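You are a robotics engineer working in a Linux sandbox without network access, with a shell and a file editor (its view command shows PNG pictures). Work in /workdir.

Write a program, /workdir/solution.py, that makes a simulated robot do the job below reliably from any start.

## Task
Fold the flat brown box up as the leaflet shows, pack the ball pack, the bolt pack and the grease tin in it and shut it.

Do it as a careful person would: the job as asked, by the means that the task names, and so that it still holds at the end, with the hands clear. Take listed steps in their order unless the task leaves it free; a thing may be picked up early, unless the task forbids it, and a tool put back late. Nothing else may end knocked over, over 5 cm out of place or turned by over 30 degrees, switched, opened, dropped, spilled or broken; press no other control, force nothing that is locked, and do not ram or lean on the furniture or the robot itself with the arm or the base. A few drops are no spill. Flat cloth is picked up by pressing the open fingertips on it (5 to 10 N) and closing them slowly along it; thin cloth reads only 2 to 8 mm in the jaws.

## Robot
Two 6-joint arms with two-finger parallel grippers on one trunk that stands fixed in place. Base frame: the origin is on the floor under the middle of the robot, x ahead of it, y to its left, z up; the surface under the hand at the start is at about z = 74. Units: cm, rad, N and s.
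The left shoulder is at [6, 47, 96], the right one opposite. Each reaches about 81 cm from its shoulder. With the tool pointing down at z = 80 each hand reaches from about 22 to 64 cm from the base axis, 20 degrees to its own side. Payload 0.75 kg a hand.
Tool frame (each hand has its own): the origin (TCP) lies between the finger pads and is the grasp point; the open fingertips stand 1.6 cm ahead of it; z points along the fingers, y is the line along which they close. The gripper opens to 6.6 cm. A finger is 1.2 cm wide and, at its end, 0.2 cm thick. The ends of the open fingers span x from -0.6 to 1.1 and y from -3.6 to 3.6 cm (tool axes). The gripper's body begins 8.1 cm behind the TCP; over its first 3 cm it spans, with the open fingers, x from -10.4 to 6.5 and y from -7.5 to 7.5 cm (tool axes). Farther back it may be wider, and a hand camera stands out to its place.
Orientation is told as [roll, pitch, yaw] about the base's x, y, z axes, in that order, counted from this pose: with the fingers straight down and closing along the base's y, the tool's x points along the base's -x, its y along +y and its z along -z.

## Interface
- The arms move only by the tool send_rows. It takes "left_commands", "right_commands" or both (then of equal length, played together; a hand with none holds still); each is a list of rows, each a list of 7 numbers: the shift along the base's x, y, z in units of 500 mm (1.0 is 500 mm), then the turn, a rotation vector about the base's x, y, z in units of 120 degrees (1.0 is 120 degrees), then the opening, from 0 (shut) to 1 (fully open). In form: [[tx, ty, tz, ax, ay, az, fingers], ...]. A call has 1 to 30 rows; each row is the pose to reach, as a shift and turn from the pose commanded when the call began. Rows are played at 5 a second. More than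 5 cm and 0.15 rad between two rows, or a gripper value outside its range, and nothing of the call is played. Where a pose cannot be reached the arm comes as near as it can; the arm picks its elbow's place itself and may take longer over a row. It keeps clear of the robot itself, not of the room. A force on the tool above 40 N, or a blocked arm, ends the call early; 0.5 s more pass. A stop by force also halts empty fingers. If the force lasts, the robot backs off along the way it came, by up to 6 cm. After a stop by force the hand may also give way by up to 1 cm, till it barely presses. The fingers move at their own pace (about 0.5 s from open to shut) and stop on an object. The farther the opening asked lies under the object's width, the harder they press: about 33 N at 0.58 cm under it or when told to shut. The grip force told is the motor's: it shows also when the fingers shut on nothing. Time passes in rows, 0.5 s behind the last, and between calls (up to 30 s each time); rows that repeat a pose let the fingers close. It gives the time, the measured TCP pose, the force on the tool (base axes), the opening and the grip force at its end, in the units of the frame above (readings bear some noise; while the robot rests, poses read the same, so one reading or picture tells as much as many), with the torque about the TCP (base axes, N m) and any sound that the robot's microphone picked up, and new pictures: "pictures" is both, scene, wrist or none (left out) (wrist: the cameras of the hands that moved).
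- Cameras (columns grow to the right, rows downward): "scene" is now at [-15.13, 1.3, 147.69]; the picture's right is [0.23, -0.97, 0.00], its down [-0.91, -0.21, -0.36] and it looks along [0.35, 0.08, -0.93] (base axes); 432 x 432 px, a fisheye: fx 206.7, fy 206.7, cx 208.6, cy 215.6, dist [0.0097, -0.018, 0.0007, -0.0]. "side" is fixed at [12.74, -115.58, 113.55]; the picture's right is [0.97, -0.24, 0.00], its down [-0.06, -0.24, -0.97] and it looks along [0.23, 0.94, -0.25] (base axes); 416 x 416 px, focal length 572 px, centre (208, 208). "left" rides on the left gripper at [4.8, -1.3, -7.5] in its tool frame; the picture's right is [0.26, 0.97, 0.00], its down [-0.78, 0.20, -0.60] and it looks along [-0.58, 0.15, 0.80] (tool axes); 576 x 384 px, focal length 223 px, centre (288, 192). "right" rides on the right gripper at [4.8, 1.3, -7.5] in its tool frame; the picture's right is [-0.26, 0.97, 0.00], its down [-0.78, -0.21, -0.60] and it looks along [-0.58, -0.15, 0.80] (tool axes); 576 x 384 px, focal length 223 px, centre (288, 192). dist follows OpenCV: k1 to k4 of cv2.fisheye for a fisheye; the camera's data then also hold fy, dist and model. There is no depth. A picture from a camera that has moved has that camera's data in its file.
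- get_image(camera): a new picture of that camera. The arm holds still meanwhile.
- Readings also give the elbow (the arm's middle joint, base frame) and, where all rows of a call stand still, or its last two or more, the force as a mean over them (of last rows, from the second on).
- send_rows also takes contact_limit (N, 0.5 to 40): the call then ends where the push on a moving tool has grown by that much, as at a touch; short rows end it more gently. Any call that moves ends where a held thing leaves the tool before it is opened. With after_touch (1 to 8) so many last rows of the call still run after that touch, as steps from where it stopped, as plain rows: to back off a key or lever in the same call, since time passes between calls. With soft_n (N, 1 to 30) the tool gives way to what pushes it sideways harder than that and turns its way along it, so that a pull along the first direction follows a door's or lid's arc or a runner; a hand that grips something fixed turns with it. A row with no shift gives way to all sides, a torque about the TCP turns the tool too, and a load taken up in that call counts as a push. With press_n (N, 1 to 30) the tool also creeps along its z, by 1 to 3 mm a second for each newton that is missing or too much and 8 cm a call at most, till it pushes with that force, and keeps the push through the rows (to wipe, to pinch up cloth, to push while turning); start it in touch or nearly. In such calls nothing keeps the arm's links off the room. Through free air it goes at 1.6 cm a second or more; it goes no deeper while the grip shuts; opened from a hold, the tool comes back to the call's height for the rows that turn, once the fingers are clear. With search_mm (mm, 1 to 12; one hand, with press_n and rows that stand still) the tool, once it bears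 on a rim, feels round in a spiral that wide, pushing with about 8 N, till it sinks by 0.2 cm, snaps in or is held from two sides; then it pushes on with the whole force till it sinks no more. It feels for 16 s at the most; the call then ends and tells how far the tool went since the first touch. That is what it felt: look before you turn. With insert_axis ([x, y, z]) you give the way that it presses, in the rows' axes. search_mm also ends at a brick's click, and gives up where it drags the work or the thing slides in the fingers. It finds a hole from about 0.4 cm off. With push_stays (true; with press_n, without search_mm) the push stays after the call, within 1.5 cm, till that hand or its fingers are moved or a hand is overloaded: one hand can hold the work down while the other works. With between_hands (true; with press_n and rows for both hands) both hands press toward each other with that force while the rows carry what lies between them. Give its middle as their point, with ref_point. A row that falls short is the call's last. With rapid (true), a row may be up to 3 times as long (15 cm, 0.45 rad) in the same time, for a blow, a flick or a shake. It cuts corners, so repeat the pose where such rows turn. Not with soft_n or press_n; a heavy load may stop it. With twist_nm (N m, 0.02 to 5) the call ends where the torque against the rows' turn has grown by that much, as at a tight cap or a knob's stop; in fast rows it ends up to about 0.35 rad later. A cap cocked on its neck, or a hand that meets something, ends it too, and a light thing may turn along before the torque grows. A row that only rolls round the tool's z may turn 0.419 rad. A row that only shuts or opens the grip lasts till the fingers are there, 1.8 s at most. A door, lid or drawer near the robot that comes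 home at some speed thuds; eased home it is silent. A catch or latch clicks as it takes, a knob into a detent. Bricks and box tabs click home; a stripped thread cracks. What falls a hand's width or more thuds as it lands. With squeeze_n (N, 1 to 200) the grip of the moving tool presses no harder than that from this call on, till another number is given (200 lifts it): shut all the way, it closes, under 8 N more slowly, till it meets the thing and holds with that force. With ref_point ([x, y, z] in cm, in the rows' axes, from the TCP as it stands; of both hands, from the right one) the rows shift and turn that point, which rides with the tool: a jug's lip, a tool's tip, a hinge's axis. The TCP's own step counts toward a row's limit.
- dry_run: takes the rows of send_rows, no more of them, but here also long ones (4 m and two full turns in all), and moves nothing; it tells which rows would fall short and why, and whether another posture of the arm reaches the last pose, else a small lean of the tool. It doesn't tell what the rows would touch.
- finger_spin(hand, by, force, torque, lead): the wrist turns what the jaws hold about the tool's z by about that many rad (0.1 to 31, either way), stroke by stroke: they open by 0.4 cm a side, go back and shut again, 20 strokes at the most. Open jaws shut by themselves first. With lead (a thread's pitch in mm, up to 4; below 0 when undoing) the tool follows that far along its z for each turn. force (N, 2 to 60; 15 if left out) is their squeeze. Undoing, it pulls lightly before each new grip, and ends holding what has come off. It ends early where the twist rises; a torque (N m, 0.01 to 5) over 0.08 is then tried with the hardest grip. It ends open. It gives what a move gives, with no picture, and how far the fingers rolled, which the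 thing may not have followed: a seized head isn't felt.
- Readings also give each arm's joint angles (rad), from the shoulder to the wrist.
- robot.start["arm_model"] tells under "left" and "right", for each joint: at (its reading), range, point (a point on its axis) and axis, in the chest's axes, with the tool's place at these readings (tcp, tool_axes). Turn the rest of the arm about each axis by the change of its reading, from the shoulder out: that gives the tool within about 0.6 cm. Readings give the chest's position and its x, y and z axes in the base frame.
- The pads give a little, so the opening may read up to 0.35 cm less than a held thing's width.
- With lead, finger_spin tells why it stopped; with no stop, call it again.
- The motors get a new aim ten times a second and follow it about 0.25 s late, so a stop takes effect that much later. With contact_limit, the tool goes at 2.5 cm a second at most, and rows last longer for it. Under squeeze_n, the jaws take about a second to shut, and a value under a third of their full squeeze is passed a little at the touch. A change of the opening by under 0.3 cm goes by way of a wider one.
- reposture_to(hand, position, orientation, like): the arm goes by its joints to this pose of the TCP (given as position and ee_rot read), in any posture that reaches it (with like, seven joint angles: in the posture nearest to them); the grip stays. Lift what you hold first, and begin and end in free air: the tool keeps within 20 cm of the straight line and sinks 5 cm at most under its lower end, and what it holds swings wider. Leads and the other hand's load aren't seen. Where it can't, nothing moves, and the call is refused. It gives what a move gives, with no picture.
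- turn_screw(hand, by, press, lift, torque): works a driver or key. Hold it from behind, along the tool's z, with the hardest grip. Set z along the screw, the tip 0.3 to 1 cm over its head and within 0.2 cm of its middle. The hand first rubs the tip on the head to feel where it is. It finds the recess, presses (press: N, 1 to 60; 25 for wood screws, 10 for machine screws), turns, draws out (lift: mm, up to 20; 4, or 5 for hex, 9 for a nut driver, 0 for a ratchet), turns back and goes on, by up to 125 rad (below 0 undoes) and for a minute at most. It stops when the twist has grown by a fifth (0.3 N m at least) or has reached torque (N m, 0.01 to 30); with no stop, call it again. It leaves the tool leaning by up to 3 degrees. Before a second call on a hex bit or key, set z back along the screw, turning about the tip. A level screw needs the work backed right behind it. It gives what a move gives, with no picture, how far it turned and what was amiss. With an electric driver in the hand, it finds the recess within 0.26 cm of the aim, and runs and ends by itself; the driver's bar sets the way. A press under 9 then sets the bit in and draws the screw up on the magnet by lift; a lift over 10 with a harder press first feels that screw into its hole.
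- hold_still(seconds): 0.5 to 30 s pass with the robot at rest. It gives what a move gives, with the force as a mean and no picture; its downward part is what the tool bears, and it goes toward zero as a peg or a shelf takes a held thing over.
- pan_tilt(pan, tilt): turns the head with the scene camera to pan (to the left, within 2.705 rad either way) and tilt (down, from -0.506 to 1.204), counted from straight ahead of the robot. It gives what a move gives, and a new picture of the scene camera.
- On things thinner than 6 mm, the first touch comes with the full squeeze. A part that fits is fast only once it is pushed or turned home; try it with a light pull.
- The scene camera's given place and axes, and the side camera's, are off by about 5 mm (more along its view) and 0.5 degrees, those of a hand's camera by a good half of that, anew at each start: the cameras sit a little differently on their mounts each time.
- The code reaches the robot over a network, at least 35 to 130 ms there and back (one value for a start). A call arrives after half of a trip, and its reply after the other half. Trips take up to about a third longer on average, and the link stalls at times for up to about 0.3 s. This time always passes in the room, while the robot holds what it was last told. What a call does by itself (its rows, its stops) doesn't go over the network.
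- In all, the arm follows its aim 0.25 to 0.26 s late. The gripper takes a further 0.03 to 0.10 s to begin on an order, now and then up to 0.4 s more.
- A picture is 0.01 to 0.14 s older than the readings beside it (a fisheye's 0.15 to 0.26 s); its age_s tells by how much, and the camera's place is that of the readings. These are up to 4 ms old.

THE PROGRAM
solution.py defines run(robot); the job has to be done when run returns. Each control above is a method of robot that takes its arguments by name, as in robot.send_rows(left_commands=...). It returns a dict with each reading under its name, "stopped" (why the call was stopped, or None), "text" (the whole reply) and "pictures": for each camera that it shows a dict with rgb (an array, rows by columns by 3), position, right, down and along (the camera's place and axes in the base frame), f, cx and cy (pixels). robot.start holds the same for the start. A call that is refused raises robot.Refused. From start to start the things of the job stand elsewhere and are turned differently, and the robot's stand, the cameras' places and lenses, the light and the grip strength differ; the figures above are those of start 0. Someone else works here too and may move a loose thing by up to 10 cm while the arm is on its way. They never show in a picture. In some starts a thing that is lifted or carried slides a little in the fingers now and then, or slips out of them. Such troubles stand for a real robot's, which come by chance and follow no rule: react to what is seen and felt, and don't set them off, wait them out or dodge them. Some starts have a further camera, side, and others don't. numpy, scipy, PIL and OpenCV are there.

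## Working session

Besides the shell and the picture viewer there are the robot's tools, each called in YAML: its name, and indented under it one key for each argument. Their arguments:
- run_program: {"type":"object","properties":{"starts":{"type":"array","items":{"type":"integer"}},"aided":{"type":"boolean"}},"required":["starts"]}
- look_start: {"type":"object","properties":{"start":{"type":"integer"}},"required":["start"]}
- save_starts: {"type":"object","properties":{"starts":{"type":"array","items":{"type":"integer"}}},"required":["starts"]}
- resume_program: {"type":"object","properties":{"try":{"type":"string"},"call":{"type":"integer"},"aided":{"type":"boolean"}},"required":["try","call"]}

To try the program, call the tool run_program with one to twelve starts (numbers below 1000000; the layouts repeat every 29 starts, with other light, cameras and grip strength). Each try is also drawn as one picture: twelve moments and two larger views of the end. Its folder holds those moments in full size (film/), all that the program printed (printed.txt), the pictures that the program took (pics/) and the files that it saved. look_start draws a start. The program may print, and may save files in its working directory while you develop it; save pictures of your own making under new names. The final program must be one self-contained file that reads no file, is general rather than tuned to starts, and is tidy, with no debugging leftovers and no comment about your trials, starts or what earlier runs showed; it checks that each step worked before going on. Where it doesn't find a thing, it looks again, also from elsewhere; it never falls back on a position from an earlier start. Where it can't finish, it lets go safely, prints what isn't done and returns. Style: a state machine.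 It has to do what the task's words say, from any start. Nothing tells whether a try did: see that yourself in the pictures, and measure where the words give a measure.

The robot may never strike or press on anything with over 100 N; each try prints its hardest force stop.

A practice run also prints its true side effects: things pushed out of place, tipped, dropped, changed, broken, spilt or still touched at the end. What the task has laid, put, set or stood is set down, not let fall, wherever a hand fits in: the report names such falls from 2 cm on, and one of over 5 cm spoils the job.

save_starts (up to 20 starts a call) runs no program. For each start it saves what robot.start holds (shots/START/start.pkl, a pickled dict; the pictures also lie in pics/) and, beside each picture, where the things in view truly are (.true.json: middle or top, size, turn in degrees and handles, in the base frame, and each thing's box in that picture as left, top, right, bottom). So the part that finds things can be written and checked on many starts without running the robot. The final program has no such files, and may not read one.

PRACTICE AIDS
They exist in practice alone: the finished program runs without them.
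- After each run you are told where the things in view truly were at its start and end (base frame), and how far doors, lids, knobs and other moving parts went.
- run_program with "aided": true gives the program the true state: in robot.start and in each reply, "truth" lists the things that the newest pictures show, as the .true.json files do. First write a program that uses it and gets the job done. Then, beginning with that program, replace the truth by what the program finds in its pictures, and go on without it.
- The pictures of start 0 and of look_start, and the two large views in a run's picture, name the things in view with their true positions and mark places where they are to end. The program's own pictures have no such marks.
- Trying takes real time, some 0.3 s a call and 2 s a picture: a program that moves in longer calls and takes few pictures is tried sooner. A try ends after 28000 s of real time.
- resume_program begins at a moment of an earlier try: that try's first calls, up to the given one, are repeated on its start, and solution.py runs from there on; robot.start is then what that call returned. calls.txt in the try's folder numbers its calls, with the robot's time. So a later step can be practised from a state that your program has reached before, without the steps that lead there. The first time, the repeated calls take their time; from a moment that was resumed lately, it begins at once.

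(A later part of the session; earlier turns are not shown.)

```bash
cd /workdir; ls; ls src dev runs; wc -l src/*.py
```

```text
dev
pics
runs
sheet.py
shots
solution.py
src
start0
tools.py
v
dev:
base.py
box.py
clear.py
e1.py
e10.py
e2.py
e3.py
e4.py
e5.py
e6.py
e7.py
e8.py
e9.py
fake.py
flatfit.py
harness.py
hid.py
kin.py
lagfit.py
lg.sh
mk.py
ov.py
t1.py

runs:
002_start0
003_start10
004_start0
005_start10
006_start10
007_start10
008_start10
009_start10
010_start10
011_start10
012_start10
013_start2
014_start2
015_start2
016_start10
016_start13
016_start2
017_start2
018_start2
019_start2

src:
a_geom.py
b_arm.py
c_track.py
d_rig.py
f_job.py
  132 src/a_geom.py
  136 src/b_arm.py
  280 src/c_track.py
   76 src/d_rig.py
  117 src/f_job.py
  741 total
```

```bash
cd /workdir; cat src/a_geom.py src/b_arm.py src/d_rig.py
```

```text
import cv2
import numpy as np
from scipy.ndimage import map_coordinates
from scipy.spatial.transform import Rotation

TABLE = 74.0
HANDS = ("left", "right")
X, Y, Z = np.eye(3)


# ---------------------------------------------------------------- geometry (cm)

def vec(*values):
    return np.array(values, float)


def unit(v):
    return v / np.maximum(np.linalg.norm(v, axis=-1, keepdims=True), 1e-9)


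def spin(axis, angle):
    """Rotation matrix about a unit axis, in radians."""
    x, y, z = axis
    k = np.array([[0, -z, y], [z, 0, -x], [-y, x, 0]], float)
    return np.eye(3) + np.sin(angle) * k + (1 - np.cos(angle)) * k @ k


def turn(axis, degrees):
    return spin(axis, np.radians(degrees))


def rotvec(matrix):
    return Rotation.from_matrix(matrix).as_rotvec()


def matrix(vector):
    return Rotation.from_rotvec(vector).as_matrix()


def polar(radius, degrees):
    return radius * np.cos(np.radians(degrees)), radius * np.sin(np.radians(degrees))


# ---------------------------------------------------------------- the blank
# Box frame: origin on the table under the middle of the box floor, y toward the
# front wall, x toward the far side wall. Outlines run anticlockwise on the flat blank.

CARD = 0.28
SIDE_X, SIDE_Y, END_Y, WALL = 8.65, 7.8, 8.15, 5.3
LID_X, LID_Y, FLAP_Y, INNER_END = 8.17, -13.45, -28.75, 19.2


def mirror_x(outline):
    return [(-x, y) for x, y in reversed(outline)]


def mirror_y(outline):
    return [(x, -y) for x, y in reversed(outline)]


def symmetric(half):
    return half + mirror_x(half)


SIDE = [(SIDE_X, -SIDE_Y), (13.95, -SIDE_Y), (13.95, SIDE_Y), (SIDE_X, SIDE_Y)]
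EAR = [(8.95, SIDE_Y), (13.75, SIDE_Y), (13.75, 11.9), (12.75, 13.75), (8.95, 13.75)]
WING = [(LID_X, -27.8), (12.45, -26.3), (12.45, -19.2), (11.6, -16.9), (10.35, -15.2), (9.2, -14.25), (LID_X, -14.0)]
PANELS = {  # name: parent, a point on the crease, the crease's axis, outline
    "floor": (None, (0, 0), X, symmetric([(SIDE_X, -END_Y), (SIDE_X, END_Y)])),
    "far side": ("floor", (SIDE_X, 0), -Y, SIDE),
    "near side": ("floor", (-SIDE_X, 0), Y, mirror_x(SIDE)),
    "far front ear": ("far side", (0, SIDE_Y), X, EAR),
    "near front ear": ("near side", (0, SIDE_Y), X, mirror_x(EAR)),
    "far back ear": ("far side", (0, -SIDE_Y), -X, mirror_y(EAR)),
    "near back ear": ("near side", (0, -SIDE_Y), -X, mirror_x(mirror_y(EAR))),
    "front wall": ("floor", (0, END_Y), X, symmetric([(SIDE_X, END_Y), (SIDE_X, 13.45)])),
    "wall top": ("front wall", (0, 13.45), X, symmetric([(8.3, 13.45), (8.3, 14.15)])),
    "inner wall": ("wall top", (0, 14.15), X, symmetric([(8.22, 14.15), (8.22, INNER_END)])),
    "back wall": ("floor", (0, -END_Y), -X, symmetric([(SIDE_X, LID_Y), (SIDE_X, -END_Y)])),
    "lid": ("back wall", (0, LID_Y), -X, symmetric([(LID_X, FLAP_Y), (LID_X, LID_Y)])),
    "far wing": ("lid", (LID_X, 0), -Y, WING),
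    "near wing": ("lid", (-LID_X, 0), Y, mirror_x(WING)),
    "flap": ("lid", (0, FLAP_Y), -X, symmetric([(6.5, -33.05), (7.6, FLAP_Y)])),
}
NAMES = list(PANELS)
CREASES = NAMES[1:]
OUTLINES = [np.array([(x, y, 0) for x, y in PANELS[name][3]], float) for name in NAMES]


def carries(crease, panel):
    """Whether the panel moves when that crease is folded."""
    return panel is not None and (panel == crease or carries(crease, PANELS[panel][0]))


def edge_samples(spacing=0.5):
    """Points along all panel edges: the point, its outward normal and its panel's number."""
    found = []
    for number, outline in enumerate(OUTLINES):
        for a, b in zip(outline, np.roll(outline, -1, 0)):
            count = int(np.linalg.norm(b - a) / spacing)
            found += [(a + (b - a) * (k + 0.5) / count, np.cross(unit(b - a), Z), number) for k in range(count)]
    return [np.array(column) for column in zip(*found)]


EDGE_POINTS, EDGE_NORMALS, EDGE_PANELS = edge_samples()
CARRIES = np.array([[carries(crease, panel) for crease in CREASES] for panel in NAMES])


def panel_poses(place, angles):
    """Rotations and shifts that take the flat panels to the base frame."""
    rotations, shifts = [spin(Z, place[2])], [vec(place[0], place[1], TABLE + CARD / 2)]
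    for name, angle in zip(CREASES, angles):
        parent, point, axis, _ = PANELS[name]
        k, fold, point = NAMES.index(parent), spin(axis, angle), vec(*point, 0)
        rotations.append(rotations[k] @ fold)
        shifts.append(shifts[k] + rotations[k] @ (point - fold @ point))
    return np.array(rotations), np.array(shifts)


def first_card(poses, eye, targets):
    """How far each ray from the eye goes till it meets card; 1 is the way to its target."""
    nearest = np.full(len(targets), np.inf)
    for rotation, shift, outline in zip(*poses, OUTLINES):
        start, rays = (eye - shift) @ rotation, (targets - eye) @ rotation
        way = -start[2] / np.where(np.abs(rays[:, 2]) < 1e-9, 1e-9, rays[:, 2])
        offset = (start + way[:, None] * rays)[:, None] - outline
        sides = np.roll(outline, -1, 0) - outline
        inside = (sides[:, 0] * offset[..., 1] >= sides[:, 1] * offset[..., 0]).all(1)
        nearest = np.where(inside & (way > 0), np.minimum(nearest, way), nearest)
    return nearest


# ---------------------------------------------------------------- the arms

UPPER_ARM, FOREARM, HAND = vec(6, 0, 30), vec(0, 0, 30), vec(0, 0, 20)
TOOL_DOWN = np.diag([-1.0, 1.0, -1.0])
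TIP = vec(0.38, 0, 1.55)  # between the fingertips, tool frame
OPEN = 6.6
FRICTION_LAG = vec(0.0053, 0.0115, 0.007, 0.002, 0.0013, 0.004)  # rad; the shoulder's goes with its load
SAG = vec(0, 0.0054, 0.001, 0, 0.004, 0)  # rad per N m of the hand's weight
STIFFNESS = vec(80, 250, 200, 25, 120, 25)  # N m per rad


class Goal:
    """Where a hand's fingertips are to be, how wide, and the force they are to exert."""

    def __init__(self, tip, rotation, width, push=(0, 0, 0)):
        self.tip, self.rotation, self.width, self.push = vec(*tip), rotation, width, vec(*push)

    def toward(self, other, part):
        rotation = matrix(part * rotvec(other.rotation @ self.rotation.T)) @ self.rotation
        return Goal(self.tip + part * (other.tip - self.tip), rotation,
                    self.width + part * (other.width - self.width), self.push + part * (other.push - self.push))


class Arm:
    """Turns goals into rows, making up for the joints' offsets, friction, sag and softness."""

    def __init__(self, name, reading):
        self.name = name
        self.side = 1 if name == "left" else -1
        self.offsets, self.stretch = np.zeros(6), np.zeros(3)
        self.lag, self.load = FRICTION_LAG, np.ones(6)
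        self.doubt = np.diag(np.square(np.r_[np.zeros(6), 0.2 * FRICTION_LAG]))
        self.read(reading)
        self.goal = Goal(*self.true_tip(), min(self.width, OPEN))
        self.restart()

    def forward(self, q):
        """TCP, tool axes, Jacobian and joint places."""
        roll = -self.side * Z
        point, rotation, axes, points = vec(6, 47 * self.side, 96), np.eye(3), [], []
        for axis, angle, link in zip((roll, Y, Y, roll, Y, roll), q, (0 * Z, UPPER_ARM, FOREARM, 0 * Z, 0 * Z, HAND)):
            axes.append(rotation @ axis)
            points.append(point)
            rotation = rotation @ spin(axis, angle)
            point = point + rotation @ link
        axes, points = np.array(axes), np.array(points)
        return point, rotation, np.vstack([np.cross(axes, point - points).T, axes.T]), points

    def inverse(self, point, rotation, q):
        scale = vec(1, 1, 1, 20, 20, 20)
        for _ in range(25):
            at, axes, jacobian, _ = self.forward(q)
            error = scale * np.r_[point - at, rotvec(rotation @ axes.T)]
            if np.linalg.norm(error) < 0.003:
                break
            jacobian = scale[:, None] * jacobian
            step = np.linalg.solve(jacobian.T @ jacobian + 0.5 * np.eye(6), jacobian.T @ error)
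            q = q + step * min(1, 0.3 / max(np.abs(step).max(), 1e-9))
            q[2] = max(q[2], 0.3)
        return q

    def read(self, reading):
        self.position = vec(*reading[self.name + "_position"])
        self.axes = Rotation.from_euler("xyz", reading[self.name + "_ee_rot"]).as_matrix() @ TOOL_DOWN
        self.width = reading[self.name + "_grip_width"]
        self.force = vec(*reading[self.name + "_ft_force"])
        self.q = self.inverse(self.position, self.axes, np.delete(reading[self.name + "_joint angles"], 2))

    def restart(self):
        """Takes the command to be what holds the arm where it stands."""
        self.command = Goal(*self.forward(self.q - self.give(self.q, 0 * Z)[0])[:2], self.goal.width)
        self.goal = Goal(*self.true_tip(), self.goal.width)
        self.wanted = self.learnt_at = self.q
        self.lead, self.bias = np.zeros(6), np.zeros(6)
        self.doubt[:6, :6] += np.diag(np.square([0.5] * 3 + [0.015] * 3))

    def true_tip(self, q=None):
        point, rotation = self.forward((self.q if q is None else q) + self.offsets)[:2]
        return point + rotation @ (self.stretch + TIP), rotation

    def present(self):
        """The last goal, as it stands with what is now known of the arm."""
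        return Goal(*self.true_tip(self.wanted), self.goal.width, self.goal.push)

    def give(self, q, push):
        """How far the joints sink under the hand's weight, and yield to a push of the fingertips."""
        _, rotation, jacobian, _ = self.forward(q)

        def torque(lever, force):
            return jacobian.T @ np.r_[force, np.cross(rotation @ lever, force)] / 100

        return SAG * torque(-12 * Z, -9 * Z), -torque(TIP, push) / STIFFNESS

    def aim(self, goal):
        """The command that takes the arm on to this goal."""
        true = self.inverse(goal.tip - goal.rotation @ (self.stretch + TIP), goal.rotation, self.wanted + self.offsets)
        q = true - self.offsets
        self.lead = np.clip(self.lead + 6 * (q - self.wanted) / FRICTION_LAG, -1, 1)
        self.wanted, self.goal = q, goal
        point, rotation, jacobian, _ = self.forward(q)
        sag, strain = self.give(q, goal.push)
        self.load[1] = max(abs(sag[1] + 0.6 * strain[1]) / 0.022, 0.25)
        twist = jacobian @ (self.lead * self.load * self.lag - sag - strain) - self.bias
        return Goal(point + twist[:3], matrix(twist[3:]) @ rotation, goal.width)

    def rows(self, commands):
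        origin, self.command = self.command, commands[-1]
        return [[float(v) for v in (*(c.tip - origin.tip) / 50, *rotvec(c.rotation @ origin.rotation.T) / np.radians(120),
                                    np.clip(c.width / OPEN, 0, 1))] for c in commands]

    def learn(self):
        """After a move through free air: learns the command's bias and the joints' lag from where the arm came to rest."""
        point, rotation, jacobian, _ = self.forward(self.wanted)
        error = np.r_[self.position - point, rotvec(self.axes @ rotation.T)]
        drift = 0.6 + 2 * np.linalg.norm(self.q - self.learnt_at)
        self.doubt[:6, :6] += np.diag(np.square(drift * vec(0.08, 0.08, 0.08, 0.003, 0.003, 0.003)))
        stuck = jacobian * self.lag * np.where(np.abs(self.lead) < 1, 0.7, 0.15)
        effect = np.c_[np.eye(6), -jacobian * self.lead * self.load]
        noise = stuck @ stuck.T + np.diag(np.square([0.03] * 3 + [0.002] * 3))
        gain = self.doubt @ effect.T @ np.linalg.inv(effect @ self.doubt @ effect.T + noise)
        self.bias, self.lag = self.bias + gain[:6] @ error, np.clip(self.lag + gain[6:] @ error, 0, 2 * FRICTION_LAG)
        self.doubt = self.doubt - gain @ effect @ self.doubt
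        self.wanted = self.learnt_at = self.q

    def spheres(self):
        """Balls that cover the arm, as rows of x, y, z and radius."""
        point, rotation, _, joints = self.forward(self.q + self.offsets)
        chain = [(joints[1], joints[2], 5.0), (joints[2], joints[4], 4.5), (joints[4], point - 10 * rotation[:, 2], 4.5)]
        balls = [(*(a + (b - a) * t), radius) for a, b, radius in chain for t in np.linspace(0, 1, 8)]
        half = self.width / 2
        parts = [(0, y, -8.5, 3.2) for y in (-6, -3, 0, 3, 6)] + [(-8.5, 0, -12, 3.8), (-5, 0, -13, 2.5), (5, 0, -8, 2.5)]
        parts += [(0.2, s * (half + out), z, radius) for s in (-1, 1)
                  for out, z, radius in ((0.2, 0.8, 1.1), (0.6, -0.8, 1.7), (1.1, -2.6, 2.4), (1.5, -4.8, 3.2))]
        return np.array(balls + [(*(point + rotation @ (self.stretch + part[:3])), part[3]) for part in np.array(parts)])


# ---------------------------------------------------------------- moving and looking

class Trouble(Exception):
    """A step did not go as planned."""


def hand_axes(yaw, toward_y=0, toward_x=0):
    """A hand pointing down, turned by yaw, with its body then leaning toward +y and +x (degrees)."""
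    return turn(Y, toward_x) @ turn(X, -toward_y) @ turn(Z, yaw) @ TOOL_DOWN


def divide(moments, step, swing):
    """Fills in between the moments, each a goal for every hand, so that no hand goes farther than a step or a swing."""
    filled = []
    for before, after in zip(moments, moments[1:]):
        count = int(np.ceil(max(max(np.linalg.norm(b.tip - a.tip) / step, np.linalg.norm(rotvec(b.rotation @ a.rotation.T)) / swing, 1e-3)
                                for a, b in zip(before, after))))
        filled += [[a.toward(b, (n + 1) / count) for a, b in zip(before, after)] for n in range(count)]
    return filled


class Rig:
    """Both arms, the cameras and what is known of the box."""

    def __init__(self, robot):
        self.robot = robot
        self.arms = {hand: Arm(hand, robot.start) for hand in HANDS}
        self.box = Tracker(self.arms)

    def at(self, tip, rotation, width=OPEN, push=(0, 0, 0)):
        """A goal given in the box's frame."""
        axes = self.box.axes
        return Goal(self.box.origin + axes @ tip, axes @ rotation, width, axes @ push)

    def tip(self, hand):
        """Where a hand's fingertips are, in the box's frame."""
        return (self.arms[hand].true_tip()[0] - self.box.origin) @ self.box.axes

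    def take(self, reply):
        for arm in self.arms.values():
            arm.read(reply)
        return reply

    def move(self, paths, step=3.5, rest=0, free=False, pictures="none", **options):
        """Plays each hand's list of goals, together. Free moves end in the air, where the arm's lag can be learnt."""
        arms = [self.arms[hand] for hand in paths]
        count = max(map(len, paths.values()))
        corners = [[path[min(k, len(path) - 1)] for path in paths.values()] for k in range(count)]
        goals = divide([[arm.present() for arm in arms]] + corners, step, 0.125)
        aims = [[arm.aim(goal) for arm, goal in zip(arms, moment)] for moment in goals + goals[-1:] * rest]
        commands = divide([[arm.command for arm in arms]] + aims, 4.9, 0.147)
        length = len(commands)
        for first in range(0, length, 30):
            rows = {arm.name + "_commands": arm.rows(track) for arm, track in zip(arms, zip(*commands[first:first + 30]))}
            reply = self.take(self.robot.send_rows(**rows, **options, pictures=pictures if first + 30 >= length else "none"))
            if reply["stopped"]:
                for hand in paths:
                    self.arms[hand].restart()
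                raise Trouble(reply["stopped"])
        if free:
            for hand in paths:
                self.arms[hand].learn()
        return reply

    def wait(self, seconds):
        self.take(self.robot.hold_still(seconds=seconds))

    def view(self, camera):
        return View(camera, self.robot.get_image(camera=camera)["pictures"][camera], self.arms)

    def look(self, camera):
        """Brings what is known of the box up to date. Returns whether the picture agreed with it."""
        share, count = self.box.update(self.view(camera))
        return share >= 0.5 and count >= 20
```

```bash
cd /workdir; cat src/f_job.py dev/harness.py dev/e10.py dev/mk.py
```

```text
# ---------------------------------------------------------------- the job

def finger(point, rotation, outward, width=OPEN):
    """Where the middle of the tips has to be so that the finger on the outward side has its lowest corner at this point."""
    across = rotation[:, 1] * np.sign(rotation[:, 1] @ outward)
    return point - across * width / 2 + Z * 0.52 * abs(rotation[2, 0])


def other(hand):
    return HANDS[hand == "left"]


class Hinge:
    """A panel that lies flat, the place on its crease where a hand works, and how that hand is held."""

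    def __init__(self, rig, hand, point, out, width, rotation):
        self.rig, self.hand, self.point, self.out, self.width, self.rotation = rig, hand, vec(*point, 0), out, width, rotation

    def at(self, reach, height, inward=0, down=0):
        """The outer finger, so far out from the crease and so high, pushing inward and down."""
        tip = finger(self.point + reach * self.out + height * Z, self.rotation, self.out)
        return self.rig.at(tip, self.rotation, OPEN, -inward * self.out - down * Z)

    def arc(self, degrees, radius, squeeze=0, lift=0, drop=0):
        """The outer finger on the panel at that angle, pushing toward the crease and round it."""
        (reach, height), (cos, sin) = polar(radius, degrees), polar(1, degrees)
        return self.at(reach, height - drop, squeeze * cos + lift * sin, squeeze * sin - lift * cos)


class Job:
    def __init__(self, robot):
        self.robot, self.rig = robot, Rig(robot)
        self.box, self.arms = self.rig.box, self.rig.arms

    def park(self, *hands):
        self.rig.move({hand: [Goal(vec(36, 34 * self.arms[hand].side - 4, 96), hand_axes(-45 * self.arms[hand].side), OPEN)]
                       for hand in hands}, rest=1, free=True)

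    def survey(self):
        rig = self.rig
        self.park(*HANDS)
        picture = self.robot.pan_tilt(pan=-0.1, tilt=1.0)["pictures"]["scene"]
        view = View("scene", picture, self.arms)
        self.box.find_blank(view)
        self.box.update(view)
        for n, (left, right) in enumerate((((0, 12, 16), (0, -16, 16)), ((-3, 9, 8), (5, -12, 8)))):
            rig.move({"left": [rig.at(left, hand_axes(-90 * n, 25 * n))], "right": [rig.at(right, hand_axes(-90 * n, -15 * n))]}, rest=1, free=True)
            for hand in HANDS:
                view = rig.view(hand)
                if n == 0:
                    self.box.find_mount(view)
                self.box.update(view)

    def bearing(self, hand, down, sideways=(0, 0, 0)):
        """The hand stays where it is and pushes so."""
        goal = self.arms[hand].present()
        return Goal(goal.tip, goal.rotation, goal.width, self.box.axes @ sideways - down * Z)

    def hold(self, hand, spot, lean, force=22):
        """Pins the card to the table with both open fingertips."""
        rotation = hand_axes(-90, lean)
        over = [self.rig.at((*spot, CARD + 0.52 * abs(rotation[2, 0]) + height), rotation) for height in (8, 1.5, 0.7, 0)]
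        self.rig.move({hand: over[:2]}, rest=1, free=True)
        self.rig.look(hand)
        self.rig.move({hand: over[2:] + [Goal(over[3].tip, rotation=over[3].rotation, width=OPEN, push=-part * force * Z) for part in (0.4, 1)]}, step=0.8)

    def let_go(self, hand, height=8):
        eased = self.bearing(hand, 0)
        self.rig.move({hand: [eased, Goal(eased.tip + 0.7 * Z, eased.rotation, OPEN), Goal(eased.tip + height * Z, eased.rotation, OPEN)]}, free=True)

    def pry(self, hinge, squeeze, lifts):
        """Sets a fingertip on the table beside a panel, presses it against the edge and lifts along these goals."""
        rig, hand, holder, edge = self.rig, hinge.hand, other(hinge.hand), hinge.width
        rig.move({hand: [hinge.at(edge + 0.8, 3), hinge.at(edge + 0.6, 1.2)]}, step=1.5, rest=1, free=True)
        self.box.loosen(0.3, 1)
        rig.look(hand)
        path = [hinge.at(edge + 0.55, 0.3), hinge.at(edge + 0.55, 0, 0, 2), hinge.at(edge + 0.55, 0, 0, 5), hinge.at(edge + 0.5, 0, 4, 4),
                hinge.at(edge, 0, 5, 4), hinge.at(edge, 0, squeeze + 2, 5), hinge.at(edge, 0, squeeze, 0)]
        plain, braced = self.bearing(holder, 22), self.bearing(holder, 22, 0.5 * squeeze * hinge.out)
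        rig.move({hand: path + lifts, holder: [plain] * 5 + [braced]}, step=0.6, pictures=PICS)

    def fold_over(self, hinge, peak, seconds, stiffness=1.0):
        """Folds a flat panel over to the peak angle, so that it springs back to about upright."""
        rig, hand, holder, edge = self.rig, hinge.hand, other(hinge.hand), hinge.width
        rig.move({hand: [hinge.at(edge + 0.8, 8)]})
        self.pry(hinge, 12, [hinge.arc(degrees, edge, 12, stiffness * (2 + degrees / 7)) for degrees in (4, 10, 17, 25)])
        rig.move({hand: [hinge.arc(25, edge, 4, 2), hinge.at(edge + 0.8, 3)], holder: [self.bearing(holder, 22)]}, step=0.8)
        self.pry(hinge, 8, [hinge.arc(degrees, edge, squeeze, 3 * stiffness, drop)
                            for degrees, squeeze, drop in ((8, 8, 0.3), (18, 8, 0.3), (30, 7, 0.4), (45, 3, 0.8))])
        radius = edge - 1.1
        angles = np.linspace(90, peak, 4)
        rig.move({hand: [hinge.arc(degrees, radius, 0, stiffness * degrees / 22, -CARD) for degrees in angles], holder: [self.bearing(holder, 22)]},
                 step=1.2, rest=1, pictures=PICS)
        rig.wait(seconds)
        rig.move({hand: [hinge.arc(degrees, radius, drop=-CARD) for degrees in angles[-2::-1]] + [hinge.at(2, radius), hinge.at(2, 8)]},
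                 step=1.5, rest=1, free=True, pictures=PICS)

    def raise_side(self, s):
        self.hold("left", (-2.5 * s, -0.3), 33)
        self.fold_over(Hinge(self.rig, "right", (s * SIDE_X, -5), s * X, WALL, hand_axes(-90, -16 - 4 * s, 7 * s)), 134, 15)
        self.let_go("left")

    def fold_ear(self, hand, s, peak_width=1.5):
        """One finger swings the ear round its crease; the other ends outside the side wall, and they pinch the two together."""
        rig, end = self.rig, self.arms[hand].side
        rotation = hand_axes(-90, 12 * end)

        def inner(x, y, width, z=2.0):
            return rig.at(finger(vec(s * x, end * y, z), rotation, -s * X, width), rotation, width)

        start = [inner(12.6, 11.6, 0, 8), inner(12.6, 11.6, 0)]
        sweep = [inner(9.6, 11.6, 0), inner(7.4, 11.2, 2.5), inner(5.8, 9.8, 5), inner(5.2, 8, OPEN), inner(5.2, 6, OPEN), inner(6.2, 4.4, 5)]
        pinch = inner(SIDE_X + 0.2 - peak_width, 4.4, peak_width)
        rig.move({hand: start[:1]})
        rig.move({hand: start[1:] + sweep[:4]}, step=1.5, pictures=PICS)
        rig.move({hand: sweep[4:] + [pinch]}, step=1.5, rest=3, pictures=PICS)
        rig.move({hand: sweep[:1:-1] + [inner(6, 11.5, 5), inner(6, 11.5, 5, 8)]}, step=1.5, rest=1, free=True, pictures=PICS)
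# ---------------------------------------------------------------- DEV HARNESS
import pickle, base64, json, time
LOG = open('log.txt', 'a')
def log(*a): print(*a, file=LOG, flush=True)
def f2(v, n=2): return '[' + ' '.join(f'{x:.{n}f}' for x in np.ravel(v)) + ']'
TRUE_NAME = {'back wall': 'back wall', 'right back ear': 'near back ear', 'left back ear': 'far back ear', 'right front ear': 'near front ear', 'left front ear': 'far front ear', 'right side': 'near side', 'left side': 'far side', 'lid': 'lid', 'right lid wing': 'near wing', 'left lid wing': 'far wing', 'front wall': 'front wall', 'wall top': 'wall top', 'inner wall': 'inner wall', 'lid flap': 'flap'}
def short(n): return ''.join(w[0] for w in n.split()).upper() if ' ' in n else n
class DEV: n = 0; truth = {}; job = None; angles = {}; clock = 0; hist = []
class DevRobot:
    def __init__(s, robot):
        s._r = robot; s.start = robot.start; s.Refused = robot.Refused; s._truth(robot.start)
    def _truth(s, r):
        DEV.clock = r.get('clock', DEV.clock)
        for t in r.get('truth') or []:
            n = t['name'].replace('flat brown box ', ''); DEV.truth[n] = t
            if n in TRUE_NAME: DEV.angles[TRUE_NAME[n]] = t['now']
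    def __getattr__(s, name):
        f = getattr(s._r, name)
        def call(**k):
            dump()
            try: r = f(**k)
            except s._r.Refused as e:
                log(DEV.n, 'REFUSED', name, e); raise
            DEV.n += 1; s._truth(r)
            for l in r['text'].split('\n'):
                if l.strip() and not l.startswith(('clock', 'left_', 'right_', 'chest', 'head', 'left joints', 'right joints', 'truth', 'taken')): log(DEV.n, '  !', l[:260])
            return r
        return call
def plain(o):
    if isinstance(o, Goal): return ('Goal', o.__dict__)
    return o
def state():
    j = DEV.job; g = j.rig
    return dict(n=DEV.n, arms={h: {k: plain(v) for k, v in a.__dict__.items()} for h, a in g.arms.items()},
                box={k: v for k, v in g.box.__dict__.items() if k != 'arms'}, truth=DEV.truth, angles=DEV.angles,
                job={k: plain(v) for k, v in j.__dict__.items() if k not in ('rig', 'box', 'arms', 'robot')})
PENDING = {}
def dump():
    if DEV.job is not None and DEV.n in PENDING:
        with open('states.pkl', 'ab') as f: pickle.dump(PENDING.pop(DEV.n), f)
def mark():
    if DEV.job is not None: PENDING[DEV.n] = pickle.loads(pickle.dumps(state()))
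def restore(j, blob):
    s = pickle.loads(base64.b64decode(blob)); DEV.n = s['n']; DEV.truth = s['truth']; DEV.angles = s['angles']
    un = lambda v: Goal(**v[1]) if isinstance(v, tuple) and len(v) == 2 and isinstance(v[0], str) and v[0] == 'Goal' else v
    for h, d in s['arms'].items(): j.rig.arms[h].__dict__.update({k: un(v) for k, v in d.items()})
    j.rig.box.__dict__.update(s['box']); j.__dict__.update({k: un(v) for k, v in s['job'].items()})
def status():
    b = DEV.job.rig.box; t = DEV.truth.get('flat brown box'); o = f'est{f2(b.x[:2],1)} {np.degrees(b.x[2]):.1f}'
    if t: o += f" T{f2(t['centre'],1)} {t['yaw']%360-180:.0f}" + (f" tilt{t['tilt']}" if t['tilt'] else '')
    for c in CREASES:
        if abs(b.angle(c)) > 2 or abs(DEV.angles.get(c, 0)) > 2: o += f" {short(c)}={b.angle(c):.0f}" + (f"/{DEV.angles[c]:.0f}" if c in DEV.angles else '')
    return o
_move = Rig.move
def move(self, paths, *a, **k):
    try: return _move(self, paths, *a, **k)
    except Trouble as e:
        log(DEV.n, 'STOP', e); raise
    finally:
        o = f'{DEV.n} t={DEV.clock:.0f}'
        for h in (HANDS if VERBOSE > 1 else paths):
            arm = self.arms[h]; B = self.box.axes; p, R = arm.true_tip()
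            o += f" |{h[0]} {f2(self.tip(h))} d{f2((p-arm.goal.tip)@B)} e{np.degrees(np.linalg.norm(rotvec(R@arm.goal.rotation.T))):.1f} F{f2(arm.force@B,0)} w{arm.width:.2f}"
        log(o); mark()
        if k.get('pictures', 'none') != 'none': log('     ', status())
Rig.move = move
_update = Tracker.update
def update(self, view, *a, **k):
    r = _update(self, view, *a, **k)
    if DEV.job is not None: log(DEV.n, 'see', view.name, f'{r[0]:.2f}/{r[1]}', status()); mark()
    return r
Tracker.update = update
_wait = Rig.wait
def wait(self, s): _wait(self, s); mark()
Rig.wait = wait
_view = Rig.view
def view(self, c):
    v = _view(self, c); mark(); return v
Rig.view = view
VERBOSE = 1
def peek(cam='scene'):
    DEV.job.rig.view(cam); log(DEV.n, 'peek', cam, status())
def begin(robot):
    j = Job(DevRobot(robot)); DEV.job = j
    if SAVED: restore(j, SAVED)
    return j
def run(robot):
    j = begin(robot)
    try: experiment(j)
    except Exception:
        import traceback; log(traceback.format_exc())
    finally: dump(); log('END', DEV.n, f't={DEV.clock:.0f}', status())
PICS = 'wrist'
def sync(*names):
    """dev only: take crease angles from the truth"""
    for c in names or CREASES:
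        if c in DEV.angles: DEV.job.box.expect(c, DEV.angles[c], 3 if abs(DEV.angles[c]) > 1 else 0.2)
    mark()
def experiment(j):
    g=j.rig
    j.raise_side(1); sync(); g.look('right')
    j.raise_side(-1); sync(); g.look('right'); g.look('scene')
    j.hold('left',(0,2),33)
    for s in (1,-1):
        j.fold_ear('right',s); sync(); g.look('right')
    j.let_go('left')
    g.move({'left':[g.at((0,12,10),hand_axes(-90,12))]})
    j.hold('right',(0,-3.3),-10)
    for s in (1,-1):
        j.fold_ear('left',s); sync(); g.look('left')
    g.look('scene')
import sys,glob,pickle,base64
# mk.py exp.py [run call]   builds the dev solution.py ;  mk.py final  builds the real one
src=''.join(open(f).read() for f in sorted(glob.glob('/workdir/src/*.py')))
if sys.argv[1]=='final':
    open('/workdir/solution.py','w').write(src); sys.exit()
blob=None
if len(sys.argv)>2:
    d=glob.glob(f'/workdir/runs/{sys.argv[2]}*')[0]; f=open(d+'/states.pkl','rb'); have=[]
    try:
        while True:
            s=pickle.load(f); have.append(s['n'])
            if s['n']==int(sys.argv[3]): blob=base64.b64encode(pickle.dumps(s)).decode()
    except EOFError: pass
    assert blob, have
    print('resume',d.replace('/workdir/',''),sys.argv[3])
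out=src+'\n'+open('/workdir/dev/harness.py').read()+f'\nSAVED={blob!r}\n'+open(sys.argv[1]).read()
compile(out,'solution.py','exec')
open('/workdir/solution.py','w').write(out)
```

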